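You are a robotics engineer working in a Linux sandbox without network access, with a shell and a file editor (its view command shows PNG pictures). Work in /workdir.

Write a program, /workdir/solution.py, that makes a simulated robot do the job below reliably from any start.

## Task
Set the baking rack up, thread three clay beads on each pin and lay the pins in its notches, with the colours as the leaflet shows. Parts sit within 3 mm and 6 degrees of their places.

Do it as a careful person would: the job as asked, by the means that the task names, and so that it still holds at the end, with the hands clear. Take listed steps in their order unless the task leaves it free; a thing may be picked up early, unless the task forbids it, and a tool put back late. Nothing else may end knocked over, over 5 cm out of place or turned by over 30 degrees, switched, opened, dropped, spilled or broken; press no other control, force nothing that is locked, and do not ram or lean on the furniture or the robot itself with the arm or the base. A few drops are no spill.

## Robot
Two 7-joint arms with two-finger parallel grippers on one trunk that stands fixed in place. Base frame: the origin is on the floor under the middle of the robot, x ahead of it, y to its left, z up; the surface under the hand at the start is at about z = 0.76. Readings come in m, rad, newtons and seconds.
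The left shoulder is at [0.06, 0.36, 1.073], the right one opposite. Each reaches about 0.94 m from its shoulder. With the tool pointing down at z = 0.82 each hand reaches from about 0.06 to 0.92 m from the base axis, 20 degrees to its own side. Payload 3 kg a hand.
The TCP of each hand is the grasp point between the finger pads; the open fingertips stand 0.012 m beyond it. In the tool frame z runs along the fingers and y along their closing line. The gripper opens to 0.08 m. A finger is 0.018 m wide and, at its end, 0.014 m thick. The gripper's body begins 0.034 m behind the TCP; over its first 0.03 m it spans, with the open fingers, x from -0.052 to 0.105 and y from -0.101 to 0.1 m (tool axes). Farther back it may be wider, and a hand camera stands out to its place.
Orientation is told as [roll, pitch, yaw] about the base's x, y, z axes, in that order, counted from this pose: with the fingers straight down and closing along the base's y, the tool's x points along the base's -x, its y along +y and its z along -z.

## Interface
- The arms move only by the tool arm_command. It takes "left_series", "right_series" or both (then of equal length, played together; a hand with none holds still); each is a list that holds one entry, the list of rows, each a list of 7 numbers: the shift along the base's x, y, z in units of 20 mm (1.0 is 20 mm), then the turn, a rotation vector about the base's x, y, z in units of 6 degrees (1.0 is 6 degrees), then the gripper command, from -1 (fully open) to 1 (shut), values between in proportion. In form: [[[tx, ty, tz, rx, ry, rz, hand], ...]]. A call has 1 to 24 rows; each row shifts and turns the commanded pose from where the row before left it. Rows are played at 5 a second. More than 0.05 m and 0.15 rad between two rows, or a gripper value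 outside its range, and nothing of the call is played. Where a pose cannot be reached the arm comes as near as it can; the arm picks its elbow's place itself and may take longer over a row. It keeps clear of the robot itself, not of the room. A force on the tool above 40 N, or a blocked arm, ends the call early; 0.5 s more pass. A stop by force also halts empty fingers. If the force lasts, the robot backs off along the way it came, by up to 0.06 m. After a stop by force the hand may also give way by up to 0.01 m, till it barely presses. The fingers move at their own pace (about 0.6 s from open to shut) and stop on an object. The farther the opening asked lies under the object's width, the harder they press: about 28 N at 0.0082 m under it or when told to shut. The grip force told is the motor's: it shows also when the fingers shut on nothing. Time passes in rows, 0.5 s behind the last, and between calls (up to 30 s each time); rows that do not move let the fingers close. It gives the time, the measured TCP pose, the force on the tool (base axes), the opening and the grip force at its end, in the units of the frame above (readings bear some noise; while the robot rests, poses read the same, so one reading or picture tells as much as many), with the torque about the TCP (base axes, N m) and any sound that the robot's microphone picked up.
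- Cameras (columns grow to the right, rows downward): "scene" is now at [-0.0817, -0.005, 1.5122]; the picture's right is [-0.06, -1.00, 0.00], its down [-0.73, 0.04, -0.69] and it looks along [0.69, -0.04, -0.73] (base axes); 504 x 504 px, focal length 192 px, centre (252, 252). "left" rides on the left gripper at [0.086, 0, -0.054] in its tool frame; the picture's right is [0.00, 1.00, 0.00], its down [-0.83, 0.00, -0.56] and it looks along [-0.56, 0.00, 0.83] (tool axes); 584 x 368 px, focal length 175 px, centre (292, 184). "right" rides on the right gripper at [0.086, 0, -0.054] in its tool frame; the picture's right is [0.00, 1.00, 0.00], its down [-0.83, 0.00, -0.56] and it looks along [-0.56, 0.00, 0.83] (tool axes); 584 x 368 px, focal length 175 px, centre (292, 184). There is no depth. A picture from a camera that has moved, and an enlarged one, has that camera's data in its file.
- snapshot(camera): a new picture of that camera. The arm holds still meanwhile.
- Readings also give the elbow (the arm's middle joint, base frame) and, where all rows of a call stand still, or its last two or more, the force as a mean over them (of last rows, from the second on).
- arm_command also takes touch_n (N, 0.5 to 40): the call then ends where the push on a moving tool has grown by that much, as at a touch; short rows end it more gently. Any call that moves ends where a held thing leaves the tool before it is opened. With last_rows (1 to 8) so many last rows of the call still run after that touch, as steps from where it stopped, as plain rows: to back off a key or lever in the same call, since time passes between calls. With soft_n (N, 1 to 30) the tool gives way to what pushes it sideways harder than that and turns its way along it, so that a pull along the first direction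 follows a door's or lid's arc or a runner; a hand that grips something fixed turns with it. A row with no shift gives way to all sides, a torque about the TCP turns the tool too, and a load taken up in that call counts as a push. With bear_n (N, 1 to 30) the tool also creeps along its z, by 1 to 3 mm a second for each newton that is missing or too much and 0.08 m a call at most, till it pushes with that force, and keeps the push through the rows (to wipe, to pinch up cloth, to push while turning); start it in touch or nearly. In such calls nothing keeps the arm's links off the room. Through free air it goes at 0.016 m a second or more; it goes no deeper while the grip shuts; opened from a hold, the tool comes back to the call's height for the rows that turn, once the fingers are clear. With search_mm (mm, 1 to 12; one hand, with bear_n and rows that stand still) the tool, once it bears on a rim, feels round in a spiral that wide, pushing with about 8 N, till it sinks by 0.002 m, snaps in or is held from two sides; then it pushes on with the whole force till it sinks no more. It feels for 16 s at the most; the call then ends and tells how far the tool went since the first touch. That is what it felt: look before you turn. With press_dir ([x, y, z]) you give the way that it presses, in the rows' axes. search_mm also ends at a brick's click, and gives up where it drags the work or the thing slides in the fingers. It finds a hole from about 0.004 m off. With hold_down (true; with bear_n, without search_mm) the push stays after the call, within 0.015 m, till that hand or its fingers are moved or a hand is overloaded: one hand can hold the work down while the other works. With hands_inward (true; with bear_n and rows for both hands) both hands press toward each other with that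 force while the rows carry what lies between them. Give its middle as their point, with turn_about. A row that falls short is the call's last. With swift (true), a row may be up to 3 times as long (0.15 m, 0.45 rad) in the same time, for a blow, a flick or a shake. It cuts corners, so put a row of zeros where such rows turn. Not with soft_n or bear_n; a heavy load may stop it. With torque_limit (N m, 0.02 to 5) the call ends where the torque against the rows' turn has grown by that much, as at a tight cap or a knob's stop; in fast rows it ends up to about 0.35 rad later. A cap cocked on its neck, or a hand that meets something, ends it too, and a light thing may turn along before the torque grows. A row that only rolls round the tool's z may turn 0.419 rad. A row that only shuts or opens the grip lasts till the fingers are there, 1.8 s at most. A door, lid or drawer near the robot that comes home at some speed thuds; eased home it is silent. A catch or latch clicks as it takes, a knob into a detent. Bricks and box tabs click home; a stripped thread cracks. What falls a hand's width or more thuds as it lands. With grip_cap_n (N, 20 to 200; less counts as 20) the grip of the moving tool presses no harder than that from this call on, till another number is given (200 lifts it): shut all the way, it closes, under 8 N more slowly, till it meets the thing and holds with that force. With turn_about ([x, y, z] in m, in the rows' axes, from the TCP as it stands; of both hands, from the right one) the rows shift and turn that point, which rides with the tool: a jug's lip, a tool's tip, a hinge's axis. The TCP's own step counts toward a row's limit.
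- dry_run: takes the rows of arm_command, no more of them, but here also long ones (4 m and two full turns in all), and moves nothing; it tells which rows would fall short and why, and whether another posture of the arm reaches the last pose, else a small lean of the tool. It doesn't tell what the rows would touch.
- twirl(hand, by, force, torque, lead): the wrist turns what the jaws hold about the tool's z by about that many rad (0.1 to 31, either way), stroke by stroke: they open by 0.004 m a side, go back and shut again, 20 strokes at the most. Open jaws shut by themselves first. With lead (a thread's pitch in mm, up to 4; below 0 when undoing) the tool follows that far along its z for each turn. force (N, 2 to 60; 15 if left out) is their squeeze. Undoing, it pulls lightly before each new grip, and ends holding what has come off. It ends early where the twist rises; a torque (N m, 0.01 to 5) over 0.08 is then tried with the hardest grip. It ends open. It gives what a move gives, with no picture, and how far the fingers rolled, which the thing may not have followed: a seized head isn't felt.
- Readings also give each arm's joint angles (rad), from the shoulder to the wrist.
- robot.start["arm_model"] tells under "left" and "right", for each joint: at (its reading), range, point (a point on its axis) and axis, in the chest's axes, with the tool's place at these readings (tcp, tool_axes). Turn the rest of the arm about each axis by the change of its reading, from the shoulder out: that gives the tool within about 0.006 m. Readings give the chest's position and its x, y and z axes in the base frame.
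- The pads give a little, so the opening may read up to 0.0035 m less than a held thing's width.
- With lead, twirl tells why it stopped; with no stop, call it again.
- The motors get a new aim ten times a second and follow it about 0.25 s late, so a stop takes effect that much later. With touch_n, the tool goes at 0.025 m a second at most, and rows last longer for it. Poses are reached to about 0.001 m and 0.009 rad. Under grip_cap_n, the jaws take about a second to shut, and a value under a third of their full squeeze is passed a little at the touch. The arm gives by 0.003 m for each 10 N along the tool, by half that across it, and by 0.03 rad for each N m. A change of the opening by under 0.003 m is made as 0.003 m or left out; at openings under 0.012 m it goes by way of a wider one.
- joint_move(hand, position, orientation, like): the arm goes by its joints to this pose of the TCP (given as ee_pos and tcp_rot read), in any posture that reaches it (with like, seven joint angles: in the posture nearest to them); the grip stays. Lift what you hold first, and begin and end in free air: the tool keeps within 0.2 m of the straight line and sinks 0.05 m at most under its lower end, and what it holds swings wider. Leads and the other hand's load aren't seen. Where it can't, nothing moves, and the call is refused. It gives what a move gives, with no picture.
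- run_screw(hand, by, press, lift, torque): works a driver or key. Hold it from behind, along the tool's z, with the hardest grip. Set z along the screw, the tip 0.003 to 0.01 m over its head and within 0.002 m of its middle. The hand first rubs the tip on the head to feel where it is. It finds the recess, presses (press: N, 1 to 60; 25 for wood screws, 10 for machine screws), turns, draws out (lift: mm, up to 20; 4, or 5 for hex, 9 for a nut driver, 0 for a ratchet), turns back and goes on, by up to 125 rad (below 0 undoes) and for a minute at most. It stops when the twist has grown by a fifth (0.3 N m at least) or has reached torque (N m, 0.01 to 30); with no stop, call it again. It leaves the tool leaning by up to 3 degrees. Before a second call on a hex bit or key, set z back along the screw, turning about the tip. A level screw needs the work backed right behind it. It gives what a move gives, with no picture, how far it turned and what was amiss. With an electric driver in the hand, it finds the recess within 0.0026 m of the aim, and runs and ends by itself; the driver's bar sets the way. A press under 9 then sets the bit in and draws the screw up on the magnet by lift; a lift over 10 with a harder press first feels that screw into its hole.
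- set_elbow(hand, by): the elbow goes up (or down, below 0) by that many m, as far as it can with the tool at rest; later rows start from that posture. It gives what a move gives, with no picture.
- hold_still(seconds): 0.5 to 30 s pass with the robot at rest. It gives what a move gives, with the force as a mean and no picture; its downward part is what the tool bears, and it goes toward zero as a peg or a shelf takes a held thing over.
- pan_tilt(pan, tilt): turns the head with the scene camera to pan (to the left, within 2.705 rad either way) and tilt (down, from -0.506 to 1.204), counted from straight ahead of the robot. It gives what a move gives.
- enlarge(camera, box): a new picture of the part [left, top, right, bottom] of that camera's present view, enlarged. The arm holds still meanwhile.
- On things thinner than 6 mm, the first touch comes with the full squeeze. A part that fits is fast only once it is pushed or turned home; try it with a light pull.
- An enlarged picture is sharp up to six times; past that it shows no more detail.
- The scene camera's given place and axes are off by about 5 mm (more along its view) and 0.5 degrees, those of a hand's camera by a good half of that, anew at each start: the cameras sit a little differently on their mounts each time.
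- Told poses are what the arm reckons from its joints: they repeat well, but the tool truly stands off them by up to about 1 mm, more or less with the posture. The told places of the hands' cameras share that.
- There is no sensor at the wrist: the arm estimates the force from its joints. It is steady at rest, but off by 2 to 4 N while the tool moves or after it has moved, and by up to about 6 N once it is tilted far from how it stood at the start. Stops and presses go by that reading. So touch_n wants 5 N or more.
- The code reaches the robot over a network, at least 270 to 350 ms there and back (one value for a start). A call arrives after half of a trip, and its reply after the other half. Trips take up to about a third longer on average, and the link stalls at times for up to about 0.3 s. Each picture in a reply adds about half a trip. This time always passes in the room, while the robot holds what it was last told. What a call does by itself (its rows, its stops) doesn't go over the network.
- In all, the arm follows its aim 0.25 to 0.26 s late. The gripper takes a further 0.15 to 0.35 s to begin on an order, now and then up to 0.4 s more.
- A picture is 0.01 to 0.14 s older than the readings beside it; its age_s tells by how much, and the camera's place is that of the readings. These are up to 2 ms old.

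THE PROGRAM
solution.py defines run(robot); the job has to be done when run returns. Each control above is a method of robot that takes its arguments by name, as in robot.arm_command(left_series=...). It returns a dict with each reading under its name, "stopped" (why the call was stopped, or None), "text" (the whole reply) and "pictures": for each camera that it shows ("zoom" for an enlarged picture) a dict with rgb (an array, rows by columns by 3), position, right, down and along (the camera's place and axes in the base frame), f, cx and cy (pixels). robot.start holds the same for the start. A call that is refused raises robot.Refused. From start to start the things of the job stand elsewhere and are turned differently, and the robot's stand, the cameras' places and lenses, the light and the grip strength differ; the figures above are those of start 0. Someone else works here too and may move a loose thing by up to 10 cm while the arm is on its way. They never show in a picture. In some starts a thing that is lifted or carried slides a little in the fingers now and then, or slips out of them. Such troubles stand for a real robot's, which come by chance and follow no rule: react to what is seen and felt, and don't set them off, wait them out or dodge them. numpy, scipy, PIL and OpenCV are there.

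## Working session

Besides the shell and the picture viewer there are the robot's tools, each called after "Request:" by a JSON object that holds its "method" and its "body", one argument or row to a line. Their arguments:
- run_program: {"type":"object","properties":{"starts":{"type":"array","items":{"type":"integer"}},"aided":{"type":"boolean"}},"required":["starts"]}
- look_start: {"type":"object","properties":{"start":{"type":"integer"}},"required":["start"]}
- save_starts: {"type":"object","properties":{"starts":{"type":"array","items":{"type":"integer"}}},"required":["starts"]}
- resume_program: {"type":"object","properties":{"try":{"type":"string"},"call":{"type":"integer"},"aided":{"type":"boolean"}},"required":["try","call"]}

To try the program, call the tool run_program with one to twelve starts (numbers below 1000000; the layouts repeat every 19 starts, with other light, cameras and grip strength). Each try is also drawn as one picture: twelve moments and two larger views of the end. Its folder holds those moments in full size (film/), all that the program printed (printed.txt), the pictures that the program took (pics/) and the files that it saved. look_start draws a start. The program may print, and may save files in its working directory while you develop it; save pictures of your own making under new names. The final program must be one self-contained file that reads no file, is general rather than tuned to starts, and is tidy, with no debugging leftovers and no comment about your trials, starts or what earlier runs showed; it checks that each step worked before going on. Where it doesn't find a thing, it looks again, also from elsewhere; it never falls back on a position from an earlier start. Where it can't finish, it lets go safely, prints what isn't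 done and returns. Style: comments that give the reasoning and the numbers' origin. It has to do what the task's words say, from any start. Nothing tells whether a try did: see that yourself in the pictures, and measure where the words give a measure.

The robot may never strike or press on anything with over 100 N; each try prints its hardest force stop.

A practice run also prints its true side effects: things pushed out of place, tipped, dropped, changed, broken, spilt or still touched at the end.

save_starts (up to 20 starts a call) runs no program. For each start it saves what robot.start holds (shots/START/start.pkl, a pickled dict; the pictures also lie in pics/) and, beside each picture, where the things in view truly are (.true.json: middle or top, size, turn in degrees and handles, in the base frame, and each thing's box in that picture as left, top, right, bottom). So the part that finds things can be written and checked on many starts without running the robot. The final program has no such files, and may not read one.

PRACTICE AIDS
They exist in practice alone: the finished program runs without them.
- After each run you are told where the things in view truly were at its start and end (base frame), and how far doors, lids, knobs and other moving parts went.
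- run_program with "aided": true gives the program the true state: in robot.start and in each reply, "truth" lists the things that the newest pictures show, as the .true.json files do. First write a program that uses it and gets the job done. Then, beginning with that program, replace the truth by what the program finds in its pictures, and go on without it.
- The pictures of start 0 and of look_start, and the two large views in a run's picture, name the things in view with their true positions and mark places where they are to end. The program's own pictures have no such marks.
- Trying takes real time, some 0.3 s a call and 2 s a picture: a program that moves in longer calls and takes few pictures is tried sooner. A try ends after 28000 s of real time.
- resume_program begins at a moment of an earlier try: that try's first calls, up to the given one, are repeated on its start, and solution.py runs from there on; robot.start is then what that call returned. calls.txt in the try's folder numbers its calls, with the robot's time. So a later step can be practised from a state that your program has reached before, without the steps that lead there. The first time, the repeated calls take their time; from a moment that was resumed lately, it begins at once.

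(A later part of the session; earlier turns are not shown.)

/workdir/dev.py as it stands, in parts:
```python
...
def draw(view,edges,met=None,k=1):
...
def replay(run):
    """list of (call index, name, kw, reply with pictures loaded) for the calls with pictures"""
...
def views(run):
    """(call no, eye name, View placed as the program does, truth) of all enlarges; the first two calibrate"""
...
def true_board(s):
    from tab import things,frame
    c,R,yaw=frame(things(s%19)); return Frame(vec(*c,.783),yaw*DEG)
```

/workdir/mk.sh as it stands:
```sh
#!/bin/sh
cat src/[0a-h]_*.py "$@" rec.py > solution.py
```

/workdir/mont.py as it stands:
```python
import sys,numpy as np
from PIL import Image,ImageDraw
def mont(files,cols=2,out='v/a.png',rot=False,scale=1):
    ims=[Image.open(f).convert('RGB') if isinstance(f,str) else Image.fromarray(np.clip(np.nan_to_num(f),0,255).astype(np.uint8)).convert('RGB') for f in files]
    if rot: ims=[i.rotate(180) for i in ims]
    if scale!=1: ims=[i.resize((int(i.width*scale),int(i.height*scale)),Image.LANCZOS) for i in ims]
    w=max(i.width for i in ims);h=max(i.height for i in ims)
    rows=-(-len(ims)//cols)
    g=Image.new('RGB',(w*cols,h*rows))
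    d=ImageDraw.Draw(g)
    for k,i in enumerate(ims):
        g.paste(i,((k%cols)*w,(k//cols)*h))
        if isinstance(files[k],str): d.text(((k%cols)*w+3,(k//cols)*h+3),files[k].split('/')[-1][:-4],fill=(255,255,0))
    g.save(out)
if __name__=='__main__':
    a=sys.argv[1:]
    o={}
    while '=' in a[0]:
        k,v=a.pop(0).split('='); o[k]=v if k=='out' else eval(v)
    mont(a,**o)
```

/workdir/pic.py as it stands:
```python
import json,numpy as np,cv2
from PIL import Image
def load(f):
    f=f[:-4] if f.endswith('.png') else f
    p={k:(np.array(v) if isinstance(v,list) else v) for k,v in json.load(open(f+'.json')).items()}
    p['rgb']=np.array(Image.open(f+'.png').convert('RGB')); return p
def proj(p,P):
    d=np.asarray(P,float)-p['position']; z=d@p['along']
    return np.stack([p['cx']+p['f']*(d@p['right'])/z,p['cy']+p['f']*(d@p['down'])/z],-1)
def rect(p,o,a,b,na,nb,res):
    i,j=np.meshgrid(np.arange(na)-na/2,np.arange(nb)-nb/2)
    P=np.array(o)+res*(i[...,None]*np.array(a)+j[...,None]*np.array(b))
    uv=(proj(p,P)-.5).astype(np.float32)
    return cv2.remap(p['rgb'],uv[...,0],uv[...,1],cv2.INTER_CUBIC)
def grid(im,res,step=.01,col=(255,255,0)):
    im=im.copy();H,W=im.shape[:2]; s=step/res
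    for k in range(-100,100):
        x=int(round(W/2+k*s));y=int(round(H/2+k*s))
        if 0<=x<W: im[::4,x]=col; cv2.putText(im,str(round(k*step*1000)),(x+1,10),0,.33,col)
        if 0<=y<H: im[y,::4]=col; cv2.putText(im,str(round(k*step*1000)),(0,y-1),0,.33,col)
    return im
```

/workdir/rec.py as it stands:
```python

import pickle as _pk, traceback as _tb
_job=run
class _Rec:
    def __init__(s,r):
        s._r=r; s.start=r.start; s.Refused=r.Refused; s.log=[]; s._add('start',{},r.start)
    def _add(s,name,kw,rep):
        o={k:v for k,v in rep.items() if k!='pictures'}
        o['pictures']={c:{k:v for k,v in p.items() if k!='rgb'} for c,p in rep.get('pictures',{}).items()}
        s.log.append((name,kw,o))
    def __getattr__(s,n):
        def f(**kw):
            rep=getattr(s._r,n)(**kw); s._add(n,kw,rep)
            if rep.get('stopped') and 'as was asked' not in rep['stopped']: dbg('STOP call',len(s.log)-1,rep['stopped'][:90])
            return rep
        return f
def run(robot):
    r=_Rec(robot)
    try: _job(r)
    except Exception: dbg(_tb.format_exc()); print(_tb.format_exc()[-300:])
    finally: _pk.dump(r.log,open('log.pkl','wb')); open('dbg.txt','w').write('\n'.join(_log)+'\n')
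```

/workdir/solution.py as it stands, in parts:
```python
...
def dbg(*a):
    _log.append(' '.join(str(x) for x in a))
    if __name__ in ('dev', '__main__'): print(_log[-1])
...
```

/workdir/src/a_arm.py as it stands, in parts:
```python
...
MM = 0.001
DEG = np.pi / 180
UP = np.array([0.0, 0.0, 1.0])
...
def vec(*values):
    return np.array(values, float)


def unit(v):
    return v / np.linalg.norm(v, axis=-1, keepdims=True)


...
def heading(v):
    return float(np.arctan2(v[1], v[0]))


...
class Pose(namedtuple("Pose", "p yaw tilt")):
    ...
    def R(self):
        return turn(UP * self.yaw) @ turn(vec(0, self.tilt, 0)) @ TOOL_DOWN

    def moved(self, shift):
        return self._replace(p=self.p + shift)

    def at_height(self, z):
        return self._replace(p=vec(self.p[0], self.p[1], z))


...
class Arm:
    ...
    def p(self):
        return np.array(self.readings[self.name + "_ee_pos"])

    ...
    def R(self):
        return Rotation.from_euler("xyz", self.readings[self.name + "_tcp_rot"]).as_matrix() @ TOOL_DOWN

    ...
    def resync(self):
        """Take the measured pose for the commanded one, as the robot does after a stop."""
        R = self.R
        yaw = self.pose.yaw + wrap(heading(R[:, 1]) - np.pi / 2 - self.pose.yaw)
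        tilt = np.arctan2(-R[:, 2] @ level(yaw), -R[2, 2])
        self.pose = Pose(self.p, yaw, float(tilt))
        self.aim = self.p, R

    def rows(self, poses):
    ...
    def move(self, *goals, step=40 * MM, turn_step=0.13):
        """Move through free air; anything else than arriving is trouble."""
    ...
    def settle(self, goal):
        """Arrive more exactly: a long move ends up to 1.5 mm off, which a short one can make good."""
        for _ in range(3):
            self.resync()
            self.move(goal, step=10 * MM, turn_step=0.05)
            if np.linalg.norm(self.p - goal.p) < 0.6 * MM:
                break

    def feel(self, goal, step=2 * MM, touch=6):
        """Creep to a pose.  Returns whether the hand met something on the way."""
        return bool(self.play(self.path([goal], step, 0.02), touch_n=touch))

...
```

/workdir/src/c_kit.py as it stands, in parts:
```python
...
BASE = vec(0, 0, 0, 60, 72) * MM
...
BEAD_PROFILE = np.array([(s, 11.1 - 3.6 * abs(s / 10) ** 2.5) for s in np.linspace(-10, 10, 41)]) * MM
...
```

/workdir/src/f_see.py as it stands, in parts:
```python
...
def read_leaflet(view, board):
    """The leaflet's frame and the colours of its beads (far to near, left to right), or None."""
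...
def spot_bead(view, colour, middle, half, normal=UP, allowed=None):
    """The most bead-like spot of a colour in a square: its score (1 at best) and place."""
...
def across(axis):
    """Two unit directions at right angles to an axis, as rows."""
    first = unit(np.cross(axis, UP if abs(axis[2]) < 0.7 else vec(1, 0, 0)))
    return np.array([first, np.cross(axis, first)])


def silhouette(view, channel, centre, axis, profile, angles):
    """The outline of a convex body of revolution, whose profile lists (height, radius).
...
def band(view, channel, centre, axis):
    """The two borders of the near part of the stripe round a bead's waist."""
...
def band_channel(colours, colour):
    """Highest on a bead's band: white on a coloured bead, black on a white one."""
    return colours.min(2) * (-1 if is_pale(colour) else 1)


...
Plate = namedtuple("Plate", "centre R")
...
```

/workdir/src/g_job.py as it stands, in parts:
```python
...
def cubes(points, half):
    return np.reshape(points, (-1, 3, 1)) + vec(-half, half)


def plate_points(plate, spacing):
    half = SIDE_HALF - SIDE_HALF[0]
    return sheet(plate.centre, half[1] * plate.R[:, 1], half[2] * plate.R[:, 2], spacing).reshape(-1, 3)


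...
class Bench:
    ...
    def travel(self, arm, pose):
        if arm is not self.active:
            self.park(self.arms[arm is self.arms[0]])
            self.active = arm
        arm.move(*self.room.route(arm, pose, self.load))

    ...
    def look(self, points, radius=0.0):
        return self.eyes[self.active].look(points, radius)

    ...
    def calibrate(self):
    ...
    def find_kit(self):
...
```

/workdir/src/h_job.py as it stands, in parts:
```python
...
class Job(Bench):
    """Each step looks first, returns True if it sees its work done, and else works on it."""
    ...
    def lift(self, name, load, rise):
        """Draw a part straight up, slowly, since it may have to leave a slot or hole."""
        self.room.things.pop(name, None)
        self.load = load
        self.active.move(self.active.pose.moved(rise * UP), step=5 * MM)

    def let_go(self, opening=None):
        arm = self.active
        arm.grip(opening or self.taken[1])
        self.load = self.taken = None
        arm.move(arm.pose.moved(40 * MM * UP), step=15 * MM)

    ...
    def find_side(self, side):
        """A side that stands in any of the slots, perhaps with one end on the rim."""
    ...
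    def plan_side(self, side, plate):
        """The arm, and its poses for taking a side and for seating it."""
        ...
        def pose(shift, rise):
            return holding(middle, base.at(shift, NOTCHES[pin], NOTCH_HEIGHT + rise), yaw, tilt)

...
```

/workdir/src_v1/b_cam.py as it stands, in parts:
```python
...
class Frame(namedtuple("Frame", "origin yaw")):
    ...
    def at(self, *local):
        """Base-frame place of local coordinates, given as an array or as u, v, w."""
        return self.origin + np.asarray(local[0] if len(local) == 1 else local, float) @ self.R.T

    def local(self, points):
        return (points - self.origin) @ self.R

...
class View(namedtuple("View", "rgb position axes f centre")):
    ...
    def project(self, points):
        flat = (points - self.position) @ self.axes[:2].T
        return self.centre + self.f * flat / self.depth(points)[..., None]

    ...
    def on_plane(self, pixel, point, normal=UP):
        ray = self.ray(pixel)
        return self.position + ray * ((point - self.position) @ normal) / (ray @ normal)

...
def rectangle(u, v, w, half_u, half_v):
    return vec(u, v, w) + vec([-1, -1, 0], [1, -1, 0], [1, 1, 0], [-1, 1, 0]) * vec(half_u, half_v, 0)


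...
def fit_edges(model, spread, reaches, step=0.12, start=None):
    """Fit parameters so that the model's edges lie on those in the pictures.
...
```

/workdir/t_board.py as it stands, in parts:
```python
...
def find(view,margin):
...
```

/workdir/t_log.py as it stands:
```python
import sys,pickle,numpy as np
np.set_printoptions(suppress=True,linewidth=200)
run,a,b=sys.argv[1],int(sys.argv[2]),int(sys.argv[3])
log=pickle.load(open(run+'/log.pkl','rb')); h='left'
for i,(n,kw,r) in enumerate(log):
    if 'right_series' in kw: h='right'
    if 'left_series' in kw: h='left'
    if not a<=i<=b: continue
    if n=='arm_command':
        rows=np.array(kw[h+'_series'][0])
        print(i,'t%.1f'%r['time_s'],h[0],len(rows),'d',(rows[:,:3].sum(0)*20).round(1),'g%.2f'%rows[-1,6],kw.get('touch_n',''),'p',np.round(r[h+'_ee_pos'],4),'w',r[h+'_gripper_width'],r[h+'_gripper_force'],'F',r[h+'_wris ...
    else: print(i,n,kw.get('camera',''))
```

View /workdir/v/a.png

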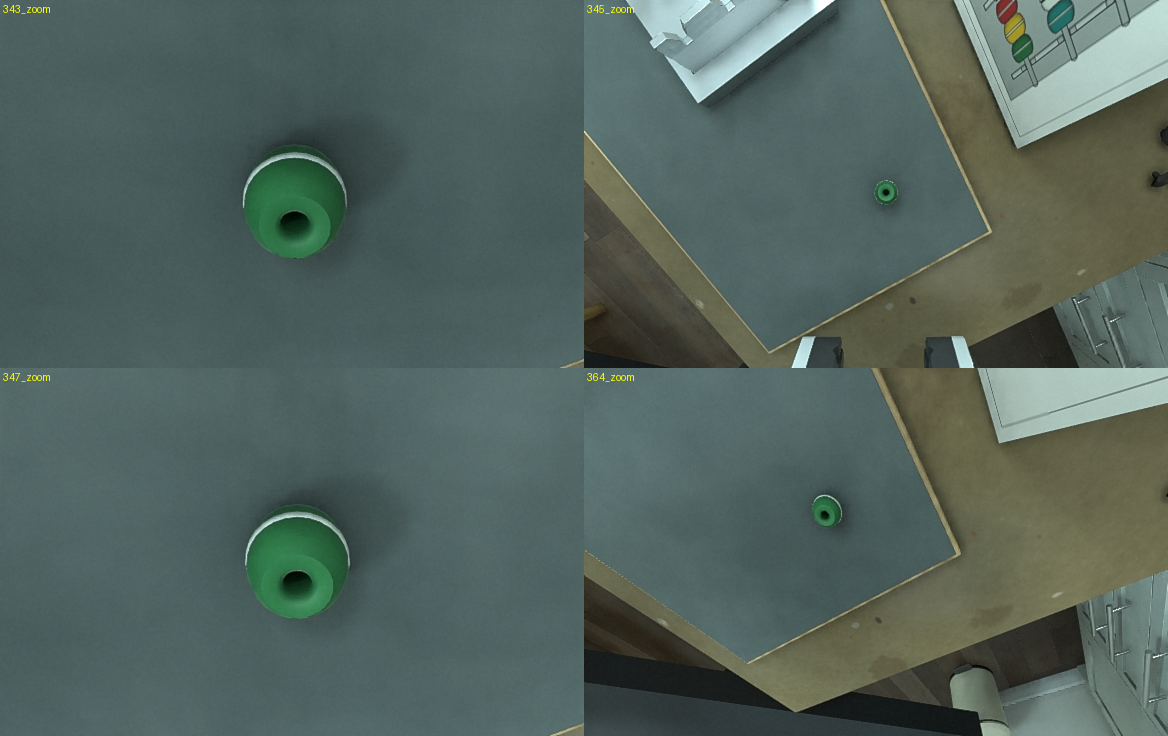

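```bash
cd /workdir; cat > t1.py <<'E'
from dev import *
import dev
S=views('runs/019_start0')
B=true_board(0)
for s in S:
    r=[t for t in s.truth if 'leaflet' in t['name']]
lv=[s for s in S[:8]]
for s in lv:
    f=read_leaflet(s.view,B)
    if f: C=f[1]; break
print(C.round())
col=C[2,2]
ims=[]
for k in (75,77):
    s=S[k]; v=s.view
    T=vec(0.527,-0.169,0.779)
    print([t['centre'] for t in s.truth if t['name']=='clay bead'])
    sc,pl=spot_bead(v,col,T,20*MM,unit(T-v.position)); print(sc,pl)
    pl=v.on_plane(v.project(pl),UP*0.779); print(pl)
    colours=v.colours; ch=band_channel(colours,col)
    def model(x): return [silhouette(v,colours,pl+x[:3]*MM*vec(2,2,.8),unit(UP+x[3:]@across(UP)),BEAD_PROFILE,np.arange(5,360,10)*DEG),band(v,ch,pl+x[:3]*MM*vec(2,2,.8),unit(UP+x[3:]@across(UP)))]
    x,met=fit_edges(model,[1,1,1,.17,.17],vec(3,2,1.2,.7,.5)*MM,0.3)
    print(x)
    ims+= [draw(v,model(np.zeros(5)),None,3)[350:850,600:1200],draw(v,model(x),met,3)[350:850,600:1200]]
mont(ims,2)
E
python3 t1.py | head -50
```

```text
[[[ 60.  40.  76.]
  [148.  93. 103.]
  [142.  69.  34.]]

 [[ 33.  47.  83.]
  [150. 143. 135.]
  [ 30.  77.  72.]]

 [[101.  32.  30.]
  [140. 108.  31.]
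  [ 32.  65.  39.]]]
[[0.779, 0.071, 0.813], [0.778, 0.07, 0.833], [0.777, 0.071, 0.853], [0.732, 0.117, 0.813], [0.732, 0.118, 0.833], [0.732, 0.117, 0.853], [0.685, 0.163, 0.813], [0.685, 0.162, 0.833], [0.527, -0.169, 0.779]]
0.7826185822486877 [ 0.52569986 -0.16889297  0.77974039]
[ 0.52526054 -0.169       0.779     ]
[ 0.2657333   0.05035205  0.2780404  -0.04203868 -0.1665132 ]
[[0.779, 0.071, 0.813], [0.778, 0.07, 0.833], [0.777, 0.071, 0.853], [0.732, 0.117, 0.813], [0.732, 0.118, 0.833], [0.732, 0.117, 0.853], [0.685, 0.163, 0.813], [0.685, 0.162, 0.833], [0.527, -0.169, 0.779]]
0.7843162417411804 [ 0.52569458 -0.16889955  0.77973197]
[ 0.52526768 -0.169       0.779     ]
[ 0.03390857 -0.25064953 -0.04758834  0.04562786 -0.32567184]
```

View /workdir/v/a.png

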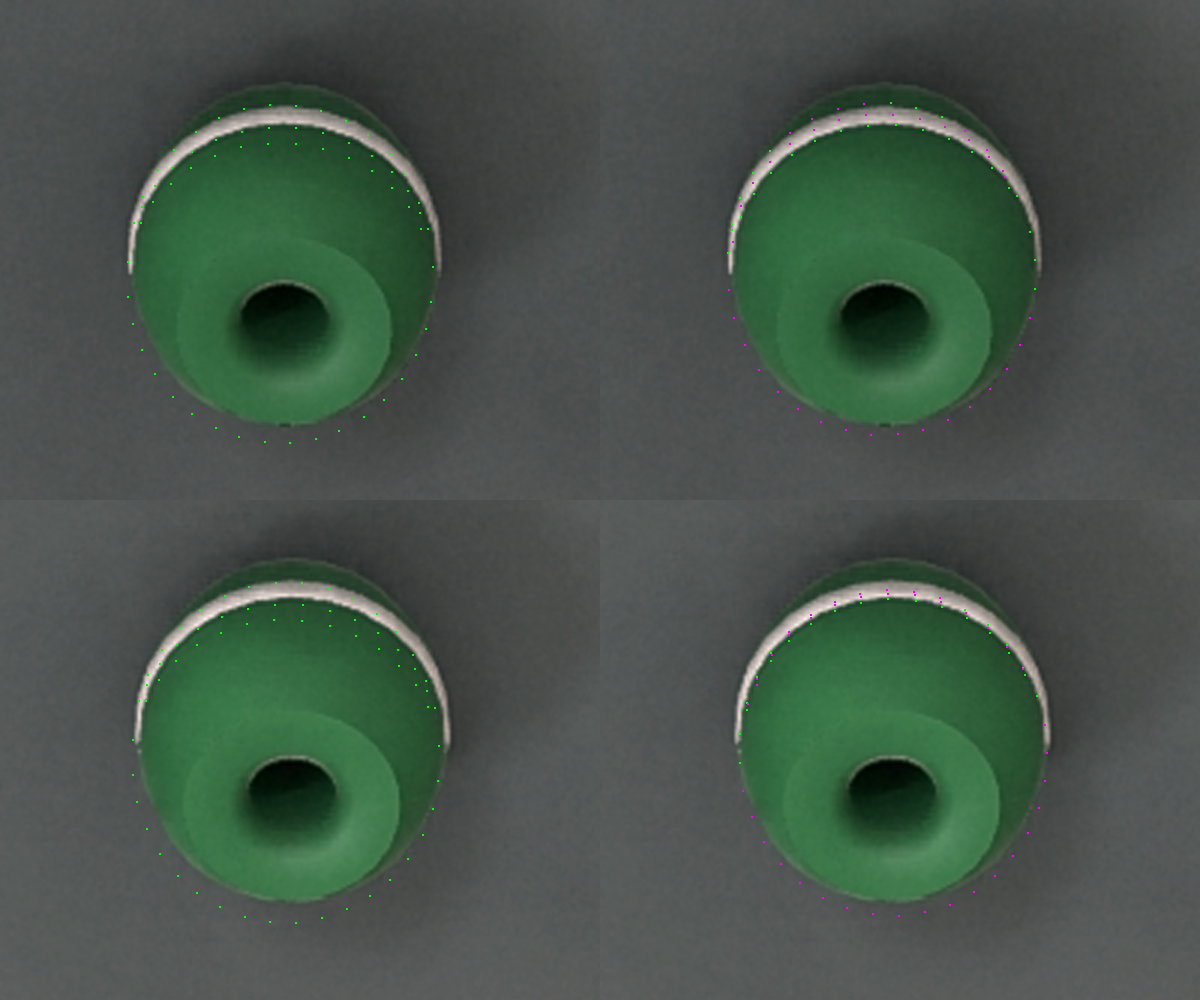

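```bash
cd /workdir; cat > t1.py <<'E'
from dev import *
import dev
for run,t0 in (('runs/019_start0',735.7),('runs/019_start0',869.2)):
  log=pickle.load(open(run+'/log.pkl','rb'))
  for i,(n,kw,r) in enumerate(log):
    if n=='arm_command' and t0-22<r['time_s']<t0+8:
        print(i,r['time_s'],list(kw),len(list(kw.values())[0][0]),np.round(r['left_ee_pos'],3),np.round(r['left_tcp_rot'],2),np.round(r['left_joint angles'],2),r['stopped'])
        if abs(r['time_s']-t0)<0.1: print(r['text'][:700])
print(log[0][2]['arm_model']['left']['range'])
E
python3 t1.py | head -50; python3 t_log.py runs/019_start3 388 412
```

```text
375 716.4 ['left_series'] 9 [ 0.358 -0.054  0.979] [-0.01 -0.21 -2.36] [-0.61  0.94  1.62  2.27 -0.86  1.08 -0.86] None
377 719.9 ['left_series'] 10 [0.532 0.119 0.979] [-0.01 -0.21 -2.36] [-0.95  1.04  1.6   2.12 -0.89  1.27 -1.31] None
379 723.1 ['left_series'] 9 [ 0.687 -0.038  0.979] [-0.01 -0.21 -2.36] [-0.12  1.18  1.26  1.11 -0.87  1.48 -1.47] None
381 727.0 ['left_series'] 12 [0.82  0.146 0.979] [-0.   -0.21 -1.32] [-0.31  1.17  1.15  1.   -0.85  1.31 -0.77] None
383 730.4 ['left_series'] 9 [0.665 0.302 0.979] [-0.   -0.21 -1.32] [-1.15  0.93  1.42  1.95 -0.84  1.07 -0.73] None
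385 735.7 ['left_series'] 19 [ 0.437 -0.285  0.972] [-0.    0.31 -2.36] [ 0.61  1.09  1.04  1.   -1.13  1.64 -0.92] None
time_s: 735.7
left_ee_pos: [0.437, -0.2851, 0.9724]
left_tcp_rot: [-0.005, 0.314, -2.361]
left_wrist_force: [-0.7, 0.6, 0.5]
left_mean force: [0.03, 0.39, 0.49]
left_wrist_torque: [-0.19, 0.0, -0.01]
left_gripper_width: 0.0343
left_gripper_force: 0.1
left_joint angles: [0.611, 1.086, 1.04, 1.005, -1.126, 1.637, -0.916]
left_elbow: [0.264, 0.1301, 1.183]
right_ee_pos: [0.3133, -0.5713, 1.1525]
right_tcp_rot: [0.001, -0.002, -0.693]
right_wrist_force: [-0.3, -0.3, 0.7]
right_mean force: [-0.19, -0.29, 0.51]
right_wrist_torque: [0.29, -0.07, 0.0]
right_gripper_width: 0.0337
right_gripper_force: 0.1
right_joint angles: [0.005, -0.873, -0.518, 2.506, -0.393, 1.445, 0.4]
right_elbow: [-0.136, -0.4
386 737.4 ['left_series'] 4 [ 0.437 -0.289  0.973] [-0.    0.31 -2.36] [ 0.63  1.1   1.03  0.97 -1.13  1.65 -0.93] None
388 740.5 ['left_series'] 8 [ 0.519 -0.176  0.887] [ 0.   -0.21 -2.37] [-0.03  1.22  1.24  1.5  -0.99  1.18 -1.08] None
448 847.7 ['left_series'] 9 [ 0.282 -0.13   0.972] [ 0.    0.31 -2.36] [-0.03  0.72  1.44  2.05 -0.98  1.4  -0.53] None
450 851.2 ['left_series'] 10 [0.456 0.043 0.972] [ 0.    0.31 -2.37] [-0.71  0.75  1.61  2.26 -1.13  1.3  -0.87] None
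452 854.5 ['left_series'] 9 [ 0.611 -0.114  0.972] [ 0.    0.31 -2.37] [ 0.08  1.02  1.16  1.32 -1.21  1.5  -1.11] None
454 858.0 ['left_series'] 10 [0.785 0.058 0.972] [ 0.    0.31 -2.37] [-0.08  1.1   1.06  1.06 -1.22  1.42 -1.52] None
456 861.2 ['left_series'] 9 [0.63  0.215 0.972] [ 0.    0.31 -2.36] [-0.94  0.74  1.41  2.07 -1.18  1.16 -1.33] None
458 865.8 ['left_series'] 15 [ 0.513 -0.21   0.978] [-0.   -0.21 -2.36] [ 0.08  1.11  1.27  1.33 -0.85  1.31 -1.1 ] None
460 869.2 ['left_series'] 9 [ 0.358 -0.053  0.978] [-0.   -0.22 -2.36] [-0.62  0.94  1.62  2.28 -0.86  1.07 -0.86] None
time_s: 869.2
left_ee_pos: [0.3576, -0.0533, 0.9778]
left_tcp_rot: [-0.002, -0.215, -2.361]
left_wrist_force: [-0.4, 0.1, -1.0]
left_mean force: [-1.33, 0.38, -0.96]
left_wrist_torque: [0.02, 0.08, -0.07]
left_gripper_width: 0.0343
left_gripper_force: 0.0
left_joint angles: [-0.618, 0.937, 1.623, 2.276, -0.862, 1.066, -0.859]
left_elbow: [0.313, 0.4391, 1.2633]
right_ee_pos: [0.3131, -0.5714, 1.1528]
right_tcp_rot: [0.0, -0.002, -0.693]
right_wrist_force: [-0.6, -0.3, 0.3]
right_mean force: [-0.29, -0.3, 0.36]
right_wrist_torque: [0.05, -0.13, 0.08]
right_gripper_width: 0.0337
388 enlarge left
389 t762.1 l 17 d [-11.5  -2.4 -66.7] g0.00  p [0.5181 0.1001 0.8208] w 0.04 0.0 F [0.6, 1.6, -1.4]  
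390 enlarge left
391 t764.0 l 2 d [0.1 0.2 0. ] g0.00  p [0.5181 0.1001 0.8208] w 0.04 0.1 F [0.5, 1.9, -2.5]  
392 t767.5 l 12 d [  0.   0. -45.] g0.00 8 p [0.5187 0.1    0.7778] w 0.0397 0.0 F [-0.2, 2.1, -1.6] stopped in row 12 (left hand): the force on the tool changed by as muc 
393 t768.8 l 2 d [0. 0. 0.] g0.00  p [0.5188 0.0998 0.778 ] w 0.0397 0.1 F [0.0, 1.9, -1.6]  
394 t770.6 l 4 d [ 0.  0. 40.] g0.00  p [0.5178 0.0996 0.8179] w 0.04 0.1 F [-0.3, 1.1, -1.4]  
395 t774.0 l 13 d [ 6.8  7.7 64.3] g0.00  p [0.5255 0.1079 0.8822] w 0.04 0.1 F [1.7, 1.5, -1.0]  
396 enlarge left
397 t778.1 l 13 d [ -7.5  -7.5 -61.3] g0.00  p [0.5182 0.0998 0.8209] w 0.04 0.2 F [1.0, 0.6, -1.6]  
398 enlarge left
399 t780.0 l 2 d [0.3 0.4 0. ] g0.00  p [0.519  0.101  0.8207] w 0.04 0.0 F [2.6, 2.3, -1.7]  
400 t781.3 l 2 d [-0.5 -0.8  0.2] g0.00  p [0.5181 0.0998 0.8209] w 0.04 0.1 F [1.5, 1.6, -2.4]  
401 t784.8 l 12 d [  0.    0.  -45.1] g0.00 8 p [0.5185 0.0995 0.7777] w 0.04 0.2 F [-0.3, 0.9, -2.1] stopped in row 12 (left hand): the force on the tool changed by as muc 
402 t786.1 l 2 d [0. 0. 0.] g0.00  p [0.5185 0.0995 0.7777] w 0.0397 0.1 F [-0.5, 1.0, -1.9]  
403 t787.8 l 4 d [ 0.  0. 40.] g0.00  p [0.5175 0.1    0.8175] w 0.04 0.1 F [0.5, 1.8, -1.5]  
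404 t791.2 l 13 d [ 7.3  8.1 64.6] g0.00  p [0.525  0.1072 0.883 ] w 0.04 0.0 F [-0.2, 2.3, 0.5]  
405 enlarge left
406 t795.3 l 13 d [ -7.7  -7.2 -61.5] g0.00  p [0.5171 0.1006 0.8209] w 0.04 0.1 F [2.3, 2.4, -1.7]  
407 enlarge left
408 t797.2 l 2 d [ 1.  -0.2  0. ] g0.00  p [0.5183 0.1005 0.821 ] w 0.04 0.1 F [2.0, 1.9, -2.8]  
409 t800.5 l 12 d [  0.    0.  -45.1] g0.00 8 p [0.5186 0.1007 0.7769] w 0.0397 0.1 F [0.0, 2.0, 3.4]  
410 t801.7 l 2 d [-0.5 -0.3 -1.1] g0.00  p [0.5181 0.1009 0.7764] w 0.0397 0.1 F [-0.3, 3.6, 6.2]  
411 t803.0 l 2 d [ 0.  -0.5 -0.6] g0.00  p [0.5181 0.1008 0.7766] w 0.0397 0.1 F [0.6, 4.6, 6.8]  
412 t804.2 l 2 d [ 0.  -0.4 -0.8] g0.00  p [0.5182 0.1008 0.7766] w 0.0397 0.0 F [0.1, 5.1, 8.6]  
```

```bash
cd /workdir; cat > t1.py <<'E'
from dev import *
import dev
S=views('runs/019_start3')
B=true_board(3)
ims=[]
for s in S:
    if s.i in (388,390,407):
        ims.append(s.file); print(s.i,B.local(s.p).round(4),(np.rad2deg(heading(s.R[:,1])-np.pi/2-B.yaw)).round(),[(B.local(vec(*t['centre'])).round(3),t['tilt']) for t in s.truth if t['name']=='clay bead' and t['centre'][2]<.79])
L=replay('runs/019_start3')
for i,n,kw,r in L:
    if i in (392,409): ims.append(r['pictures']['left']['file']) if 'left' in r['pictures'] else None
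print(ims)
mont(ims,2,rot=True)
E
python3 t1.py | head -50
```

```text
388 [ 0.0636 -0.2085  0.1052] 150.0 [(array([ 0.073, -0.215, -0.013]), 90), (array([ 0.102, -0.153, -0.004]), 0)]
390 [ 0.0732 -0.2145  0.0378] -123.0 [(array([ 0.073, -0.215, -0.013]), 90), (array([ 0.102, -0.153, -0.004]), 0)]
407 [ 0.0735 -0.2156  0.0379] -123.0 [(array([ 0.073, -0.215, -0.013]), 90), (array([ 0.102, -0.153, -0.004]), 0)]
['runs/019_start3/pics/439_zoom.png', 'runs/019_start3/pics/441_zoom.png', 'runs/019_start3/pics/459_zoom.png']
```

View /workdir/v/a.png

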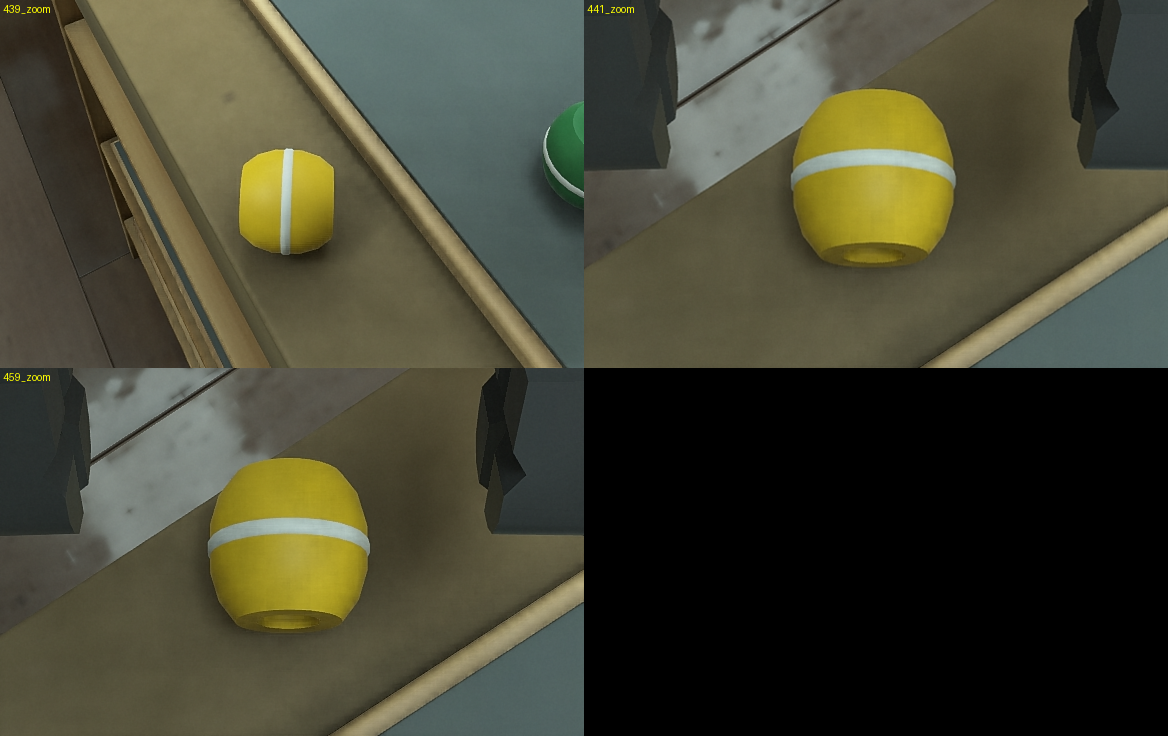

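```bash
cd /workdir; cat x_side.py | head -30; cat > x_ins.py <<'E'

def run(robot):
    j = Job(robot)
    j.calibrate(); j.find_kit()
    side = 0
    plate = j.find_side(side)
    arm, take, put = j.plan_side(side, plate)
    dbg('side', side, arm.name, round(put.tilt / DEG), (j.base.local(put.p) / MM).round())
    j.travel(arm, take.moved(40 * MM * UP))
    r = robot.set_elbow(hand=arm.name, by=0.3); dbg(r['text'][-400:], r[arm.name+'_joint angles'], arm.readings[arm.name+'_joint angles'], r['time_s'], arm.readings['time_s'], np.array(r[arm.name+'_ee_pos'])-arm.p)
    arm.readings.update(r); arm.resync()
    j.take(arm, take, 2.5 * MM, 7 * MM)
    j.lift(("side", side), cubes((plate_points(plate, 20 * MM) - arm.p) @ arm.R, 5 * MM), 25 * MM)
    j.look(plate_points(Plate(plate.centre + 25*MM*UP, plate.R), 1), 5*MM)
    j.travel(arm, put.moved(40 * MM * UP))
    j.look(j.base.at(rectangle(*BASE)), 10 * MM)
    R = j.base.R
    for du, dv, dy in (-7,0,0),(2,0,0),(-2,2,0),(1.5,-2.5,0),(0,0,1.5),(2,1,-1),(0,0,0):
        goal = put.moved(R @ vec(du,dv,0)*MM)._replace(yaw=put.yaw+dy*DEG)
        arm.settle(goal.moved(18*MM*UP))
        t = arm.feel(goal.moved(-2*MM*UP), touch=8)
        dbg('try', du, dv, dy, t, (R.T @ (arm.p - put.p) / MM).round(1), arm.force)
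        if du != -7:
            t0 = arm.readings['time_s']
            r = robot.arm_command(**arm.rows([arm.pose]*2), bear_n=8, search_mm=4, press_dir=[0,0,-1])
            arm.readings.update(r); arm.resync()
            dbg('   ', round(r['time_s']-t0,1), (R.T @ (arm.p - put.p) / MM).round(1), arm.force, r['stopped'], '|', r['text'][r['text'].find('head pan'):][:400], [k for k in r if not k.startswith(('left','right'))])
            s = j.look(j.base.at(rectangle(*BASE)), 10 * MM)
        arm.move(arm.pose.at_height(put.p[2]+20*MM), step=5*MM)
    arm.feel(put); j.let_go()
E
./mk.sh x_ins.py
```

```text
def run(robot):
    j=Job(robot); j.calibrate(); j.find_kit(); j.read_colours()
    for side in range(2):
        j.mount_side(side)
        c=j.base.at(SLOTS[side],0,0.03)
        for f in (0,np.pi):
            for sl in (55,40):
                try:
                    j.view(c,0.15,(sl,),j.base.yaw+f,2*np.pi); j.look(j.base.at(rectangle(SLOTS[side],0,0.035,0.003,0.06)),12*MM); print(side,f,sl,j.active.name)
                except Trouble as t: print(side,f,sl,t)
```

Request:
{"method": "run_program", "body": {
  "starts": [3],
  "aided": true
}}

```text
start 3: the program ran to its end; ended at 137 s after 59 calls; force stops 0; side effects: bead comb1 is still touched; picture: runs/020_start3/film.png
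truly, at the start (base frame, m): notched rack side middle [0.884, 0.198, 0.797], turned -135.0 degrees; notched rack side middle [0.856, 0.17, 0.797], turned -135.0 degrees; bead pin middle [0.757, 0.163, 0.835], turned -135.0 degrees; clay bead middle [0.797, 0.171, 0.779], turned 51.0 degrees; clay bead middle [0.622, 0.05, 0.779], turned 28.0 degrees; clay bead middle [0.359, -0.135, 0.77], turned 168.0 degrees; bead pin middle [0.803, 0.117, 0.835], turned -135.0 degrees; clay bead middle [0.487, -0.237, 0.77], turned -97.0 degrees; clay bead middle [0.405, -0.013, 0.77], turned 55.0 degrees; clay bead middle [0.535, -0.073, 0.779], turned -9.0 degrees; bead pin middle [0.849, 0.071, 0.835], turned -135.0 degrees; clay bead middle [0.71, 0.129, 0.779], turned 24.0 degrees; clay bead middle [0.518, 0.101, 0.77], turned -168.0 degrees; clay bead middle [0.541, 0.036, 0.779], turned -5.0 degrees; baking rack base middle [0.721, 0.0, 0.776], turned -135.0 degrees; bead rack leaflet middle [0.867, -0.204, 0.893], turned -132.0 degrees
truly, at the end (base frame, m): notched rack side middle [0.884, 0.198, 0.797], turned -135.0 degrees; notched rack side middle [0.689, -0.029, 0.815], turned -138.0 degrees; bead pin middle [0.757, 0.163, 0.835], turned -135.0 degrees; clay bead middle [0.797, 0.171, 0.779], turned 51.0 degrees; clay bead middle [0.622, 0.05, 0.779], turned 28.0 degrees; clay bead middle [0.359, -0.135, 0.77], turned 168.0 degrees; bead pin middle [0.803, 0.117, 0.835], turned -135.0 degrees; clay bead middle [0.487, -0.237, 0.77], turned -97.0 degrees; clay bead middle [0.405, -0.013, 0.77], turned 55.0 degrees; clay bead middle [0.535, -0.073, 0.779], turned -9.0 degrees; bead pin middle [0.849, 0.071, 0.835], turned -135.0 degrees; clay bead middle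 [0.71, 0.129, 0.779], turned 24.0 degrees; clay bead middle [0.518, 0.101, 0.77], turned -168.0 degrees; clay bead middle [0.541, 0.036, 0.779], turned -5.0 degrees; baking rack base middle [0.717, -0.003, 0.776], turned -138.0 degrees; bead board middle [0.693, 0.028, 0.775], turned -135.0 degrees
7, in run
    arm.move(arm.pose.at_height(put.p[2]+20*MM), step=5*MM)
    ~~~~~~~~^^^^^^^^^^^^^^^^^^^^^^^^^^^^^^^^^^^^^^^^^^^^^^^
  File "solution.py", line 230, in move
    raise Trouble(f"the {self.name} hand stopped: {stopped}")
<run_path>.Trouble: the left hand stopped: the pose is out of reach
```

```bash
cd /workdir; cut -c1-900 runs/020_start3/dbg.txt | head -50; python3 t_log.py runs/020_start3 20 60
```

```text
   side fit [0.72 0.32 0.17 0.09 0.13 0.27 0.16 0.13 0.13]
  side 0 at [-0.9  0.9 -0.2] [ 0.2  0.1 -0.1]
side 0 left 0 [ 39. -32.  20.]
2, -0.002, -0.696]
right_wrist_force: [-0.4, 1.0, -0.4]
right_wrist_torque: [-0.21, 0.09, 0.01]
right_gripper_width: 0.0799
right_gripper_force: 0.0
right_joint angles: [-0.194, -0.803, -0.382, 2.517, -0.276, 1.396, 0.279]
right_elbow: [-0.1169, -0.3568, 1.3471]
chest position: [-0.0001, -0.0001, 1.0732]
chest axes: [[1.0, 0.0, 0.0], [0.0, 1.0, 0.0], [0.0, 0.0, 1.0]]
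head pan, tilt: [0.012, 0.817] [0.072, 1.126, 0.274, 0.904, -0.269, 1.138, -0.475] [0.072, 1.127, 0.274, 0.904, -0.269, 1.138, -0.475] 35.0 33.9 [0.0001 0.     0.0003]
try -7 0 0 True [-7.2  1.7 10.2] [-3.4  1.4  0.6]
try 2 0 0 True [ 2.4  1.1 10.3] [0.7 1.5 0.6]
STOP call 33 stopped in row 2 (left hand): it sank and bears again, or is held from two sides; the comm
    4.4 [0.1 0.5 0.1] [-0.3  1.9  2.2] stopped in row 2 (left hand): it sank and bears again, or is held from two sides; the commanded pose is now the measured one | head pan, tilt: [0.012, 0.817]
stopped in row 2 (left hand): it sank and bears again, or is held from two sides; the commanded pose is now the measured one ['stopped', 'text', 'time_s', 'the left tool went since the first touch', 'chest position', 'chest axes', 'head pan, tilt', 'stopped in row 2 (left hand)', 'truth', 'pictures']
try -2 2 0 True [-2.8  2.6 10.2] [0.9 1.8 1.2]
STOP call 40 stopped in row 2 (left hand): it sank and bears again, or is held from two sides; the comm
    4.0 [-0.4 -0.6  1.3] [-0.4  1.9  2.2] stopped in row 2 (left hand): it sank and bears again, or is held from two sides; the commanded pose is now the measured one | head pan, tilt: [0.012, 0.817]
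stopped in row 2 (left hand): it sank and bears again, or is held from two sides; the commanded pose is now the measured one ['stopped', 'text', 'time_s', 'the left tool went since the first touch', 'chest position', 'chest axes', 'head pan, tilt', 'stopped in row 2 (left hand)', 'truth', 'pictures']
try 1.5 -2.5 0 True [ 1.7 -2.6 10.2] [ 0.5 -0.3  0. ]
STOP call 45 stopped in row 2 (left hand): it sank and bears again, or is held from two sides; the comm
    5.1 [-0.5  0.3 -0.3] [1.9 0.5 1.3] stopped in row 2 (left hand): it sank and bears again, or is held from two sides; the commanded pose is now the measured one | head pan, tilt: [0.012, 0.817]
stopped in row 2 (left hand): it sank and bears again, or is held from two sides; the commanded pose is now the measured one ['stopped', 'text', 'time_s', 'the left tool went since the first touch', 'chest position', 'chest axes', 'head pan, tilt', 'stopped in row 2 (left hand)', 'truth', 'pictures']
try 0 0 1.5 True [-0.5  0.3  9.4] [1.  0.6 1.8]
STOP call 52 stopped in row 2 (left hand): it sank and bears again, or is held from two sides; the comm
    5.5 [0.1 2.  1.8] [ 0.8  1.8 -0.6] stopped in row 2 (left hand): it sank and bears again, or is held from two sides; the commanded pose is now the measured one | head pan, tilt: [0.012, 0.817]
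stopped in row 2 (left hand): it sank and bears again, or is held from two sides; the commanded pose is now the measured one ['stopped', 'text', 'time_s', 'the left tool went since the first touch', 'chest position', 'chest axes', 'head pan, tilt', 'stopped in row 2 (left hand)', 'truth', 'pictures']
try 2 1 -1 True [-0.   1.1  2.1] [ 1.5  3.  -0.1]
    17.5 [ 3.6 -0.4  1.8] [2.3 0.2 8.6] None | head pan, tilt: [0.012, 0.817] ['stopped', 'text', 'time_s', 'the left tool went since the first touch', 'chest position', 'chest axes', 'head pan, tilt', 'truth', 'pictures']
Traceback (most recent call last):
  File "solution.py", line 1737, in run
    try: _job(r)
         ~~~~^^^
  File "solution.py", line 1717, in run
    arm.move(arm.pose.at_height(put.p[2]+20*MM), step=5*MM)
    ~~~~~~~~^^^^^^^^^^^^^^^^^^^^^^^^^^^^^^^^^^^^^^^^^^^^^^^
  File "solution.py", line 230, in move
    raise Trouble(f"the {self.name} hand stopped: {stopped}")
<run_path>.Trouble: the left hand stopped: the pose is out of reach

20 t47.3 l 7 d [ 0.  0. 25.] g1.00  p [0.8332 0.1935 0.827 ] w 0.0049 23.8 F [0.1, 2.0, -0.3]  
21 enlarge left
22 t52.0 l 16 d [-162.5 -197.3   15.3] g1.00  p [ 0.671  -0.0044  0.8429] w 0.0049 23.9 F [0.5, 0.4, -0.8]  
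23 enlarge left
24 t54.2 l 4 d [  4.7   4.8 -22.5] g1.00  p [0.6761 0.0007 0.8199] w 0.0049 23.8 F [-1.7, 1.3, 0.0]  
25 t55.5 l 2 d [-0.4 -0.3  0.5] g1.00  p [0.6749 0.0006 0.8208] w 0.0049 24.3 F [0.1, 1.7, 0.0]  
26 t56.8 l 2 d [ 0.8 -0.2 -0.4] g1.00  p [ 0.6758 -0.0005  0.8202] w 0.0049 24.1 F [-0.1, 0.6, -0.3]  
27 t59.3 l 11 d [  0.   0. -20.] g1.00 8 p [ 0.677  -0.0006  0.8126] w 0.0049 24.2 F [-3.4, 1.4, 0.6] stopped in row 8 (left hand): the force on the tool changed by as much 
28 t60.7 l 3 d [0.  0.  9.8] g1.00  p [0.6758 0.0001 0.8222] w 0.0049 24.0 F [-0.2, 0.5, -1.4]  
29 t62.1 l 2 d [-6.5 -6.1 -1.8] g1.00  p [ 0.6695 -0.0058  0.8211] w 0.0049 23.9 F [1.3, 1.0, -0.4]  
30 t63.3 l 2 d [-0.2 -0.2 -0.7] g1.00  p [ 0.6694 -0.006   0.8195] w 0.0049 23.5 F [0.6, 1.0, -1.5]  
31 t64.6 l 2 d [-0.1  0.   0.9] g1.00  p [ 0.6694 -0.0069  0.8205] w 0.0049 24.3 F [-0.3, 2.0, -1.1]  
32 t67.1 l 11 d [  0.   0. -20.] g1.00 8 p [ 0.6698 -0.007   0.8127] w 0.0049 23.9 F [0.7, 1.5, 0.6] stopped in row 8 (left hand): the force on the tool changed by as much 
33 t71.5 l 2 d [0. 0. 0.] g1.00  p [ 0.671  -0.005   0.8025] w 0.0049 23.8 F [-0.3, 1.9, 2.2] stopped in row 2 (left hand): it sank and bears again, or is held from 
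34 enlarge left
35 t73.8 l 5 d [ 0.   0.  19.9] g1.00  p [ 0.6708 -0.0042  0.8222] w 0.0049 23.8 F [0.4, 0.4, -1.0]  
36 t75.1 l 2 d [ 2.8 -0.3 -1.8] g1.00  p [ 0.6737 -0.005   0.82  ] w 0.0049 24.3 F [0.8, 0.1, -1.4]  
37 t76.4 l 2 d [-0.1  0.5  0.4] g1.00  p [ 0.6738 -0.005   0.8209] w 0.0049 23.9 F [0.7, 1.6, -0.4]  
38 t77.6 l 2 d [-0.2  0.5 -0.5] g1.00  p [ 0.6735 -0.0041  0.8204] w 0.0049 23.7 F [0.2, 2.2, -0.1]  
39 t80.2 l 11 d [  0.   0. -20.] g1.00 8 p [ 0.6745 -0.0044  0.8126] w 0.0049 23.9 F [0.9, 1.8, 1.2] stopped in row 9 (left hand): the force on the tool changed by as much 
40 t84.2 l 2 d [0. 0. 0.] g1.00  p [ 0.6706 -0.0038  0.8037] w 0.0049 24.0 F [-0.4, 1.9, 2.2] stopped in row 2 (left hand): it sank and bears again, or is held from 
41 enlarge left
42 t86.6 l 5 d [ 0.   0.  18.7] g1.00  p [ 0.6708 -0.0035  0.8226] w 0.0049 23.9 F [-0.4, -0.2, 0.3]  
43 t87.8 l 2 d [-2.9 -0.3 -2.2] g1.00  p [ 0.6679 -0.0038  0.8198] w 0.0049 24.0 F [0.2, 2.4, -0.6]  
44 t90.2 l 11 d [  0.   0. -20.] g1.00 8 p [ 0.6677 -0.0039  0.8126] w 0.0049 23.9 F [0.5, -0.3, 0.0] stopped in row 8 (left hand): the force on the tool changed by as much 
45 t95.3 l 2 d [0. 0. 0.] g1.00  p [ 0.6713 -0.0044  0.8021] w 0.0049 24.1 F [1.9, 0.5, 1.3] stopped in row 2 (left hand): it sank and bears again, or is held from 
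46 enlarge left
47 t97.9 l 6 d [ 0.   0.  20.3] g1.00  p [ 0.6717 -0.0042  0.8225] w 0.0049 23.8 F [0.1, 0.6, -0.8]  
48 t99.1 l 2 d [-1.  -0.3 -2.1] g1.00  p [ 0.6696 -0.0047  0.8202] w 0.0049 24.3 F [-0.1, 1.0, 0.1]  
49 t100.3 l 2 d [1.1 0.2 0.2] g1.00  p [ 0.6715 -0.0048  0.8203] w 0.0049 23.7 F [-0.6, 0.6, 0.8]  
50 t101.6 l 2 d [-0.8  0.3  0.1] g1.00  p [ 0.6703 -0.0045  0.8212] w 0.0049 24.0 F [-0.1, 0.3, 0.0]  
51 t104.2 l 11 d [  0.   0. -20.] g1.00 8 p [ 0.6713 -0.0044  0.8118] w 0.0049 23.4 F [1.0, 0.6, 1.8] stopped in row 8 (left hand): the force on the tool changed by as much 
52 t109.7 l 2 d [0. 0. 0.] g1.00  p [ 0.6721 -0.006   0.8042] w 0.0049 24.3 F [0.8, 1.8, -0.6] stopped in row 2 (left hand): it sank and bears again, or is held from 
53 enlarge left
54 t112.3 l 5 d [ 0.   0.  18.2] g1.00  p [ 0.672  -0.0061  0.822 ] w 0.0049 24.0 F [0.3, 1.3, -0.2]  
55 t113.7 l 3 d [-2.  -0.6 -1.6] g1.00  p [ 0.6705 -0.0063  0.8204] w 0.0049 24.1 F [-0.4, 1.3, 0.2]  
56 t117.1 l 11 d [  0.   0. -20.] g1.00 8 p [ 0.6715 -0.0053  0.8045] w 0.0049 24.1 F [1.5, 3.0, -0.1] stopped in row 11 (left hand): the force on the tool changed by as muc 
57 t134.6 l 2 d [0. 0. 0.] g1.00  p [ 0.6679 -0.0068  0.8042] w 0.0049 24.3 F [2.3, 0.2, 8.6]  
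58 enlarge left
59 t137.0 l 5 d [ 0.   0.  18.2] g1.00  p [ 0.6672 -0.005   0.8175] w 0.0049 23.8 F [-0.1, 2.1, -1.0]  
```

```bash
cd /workdir; cat > t1.py <<'E'
from dev import *
import dev
S=views('runs/020_start3')
mont([s.file for s in S if s.i in (21,23,34,58)],2,rot=True)
E
python3 t1.py | head -50
```

```text
(no output)
```

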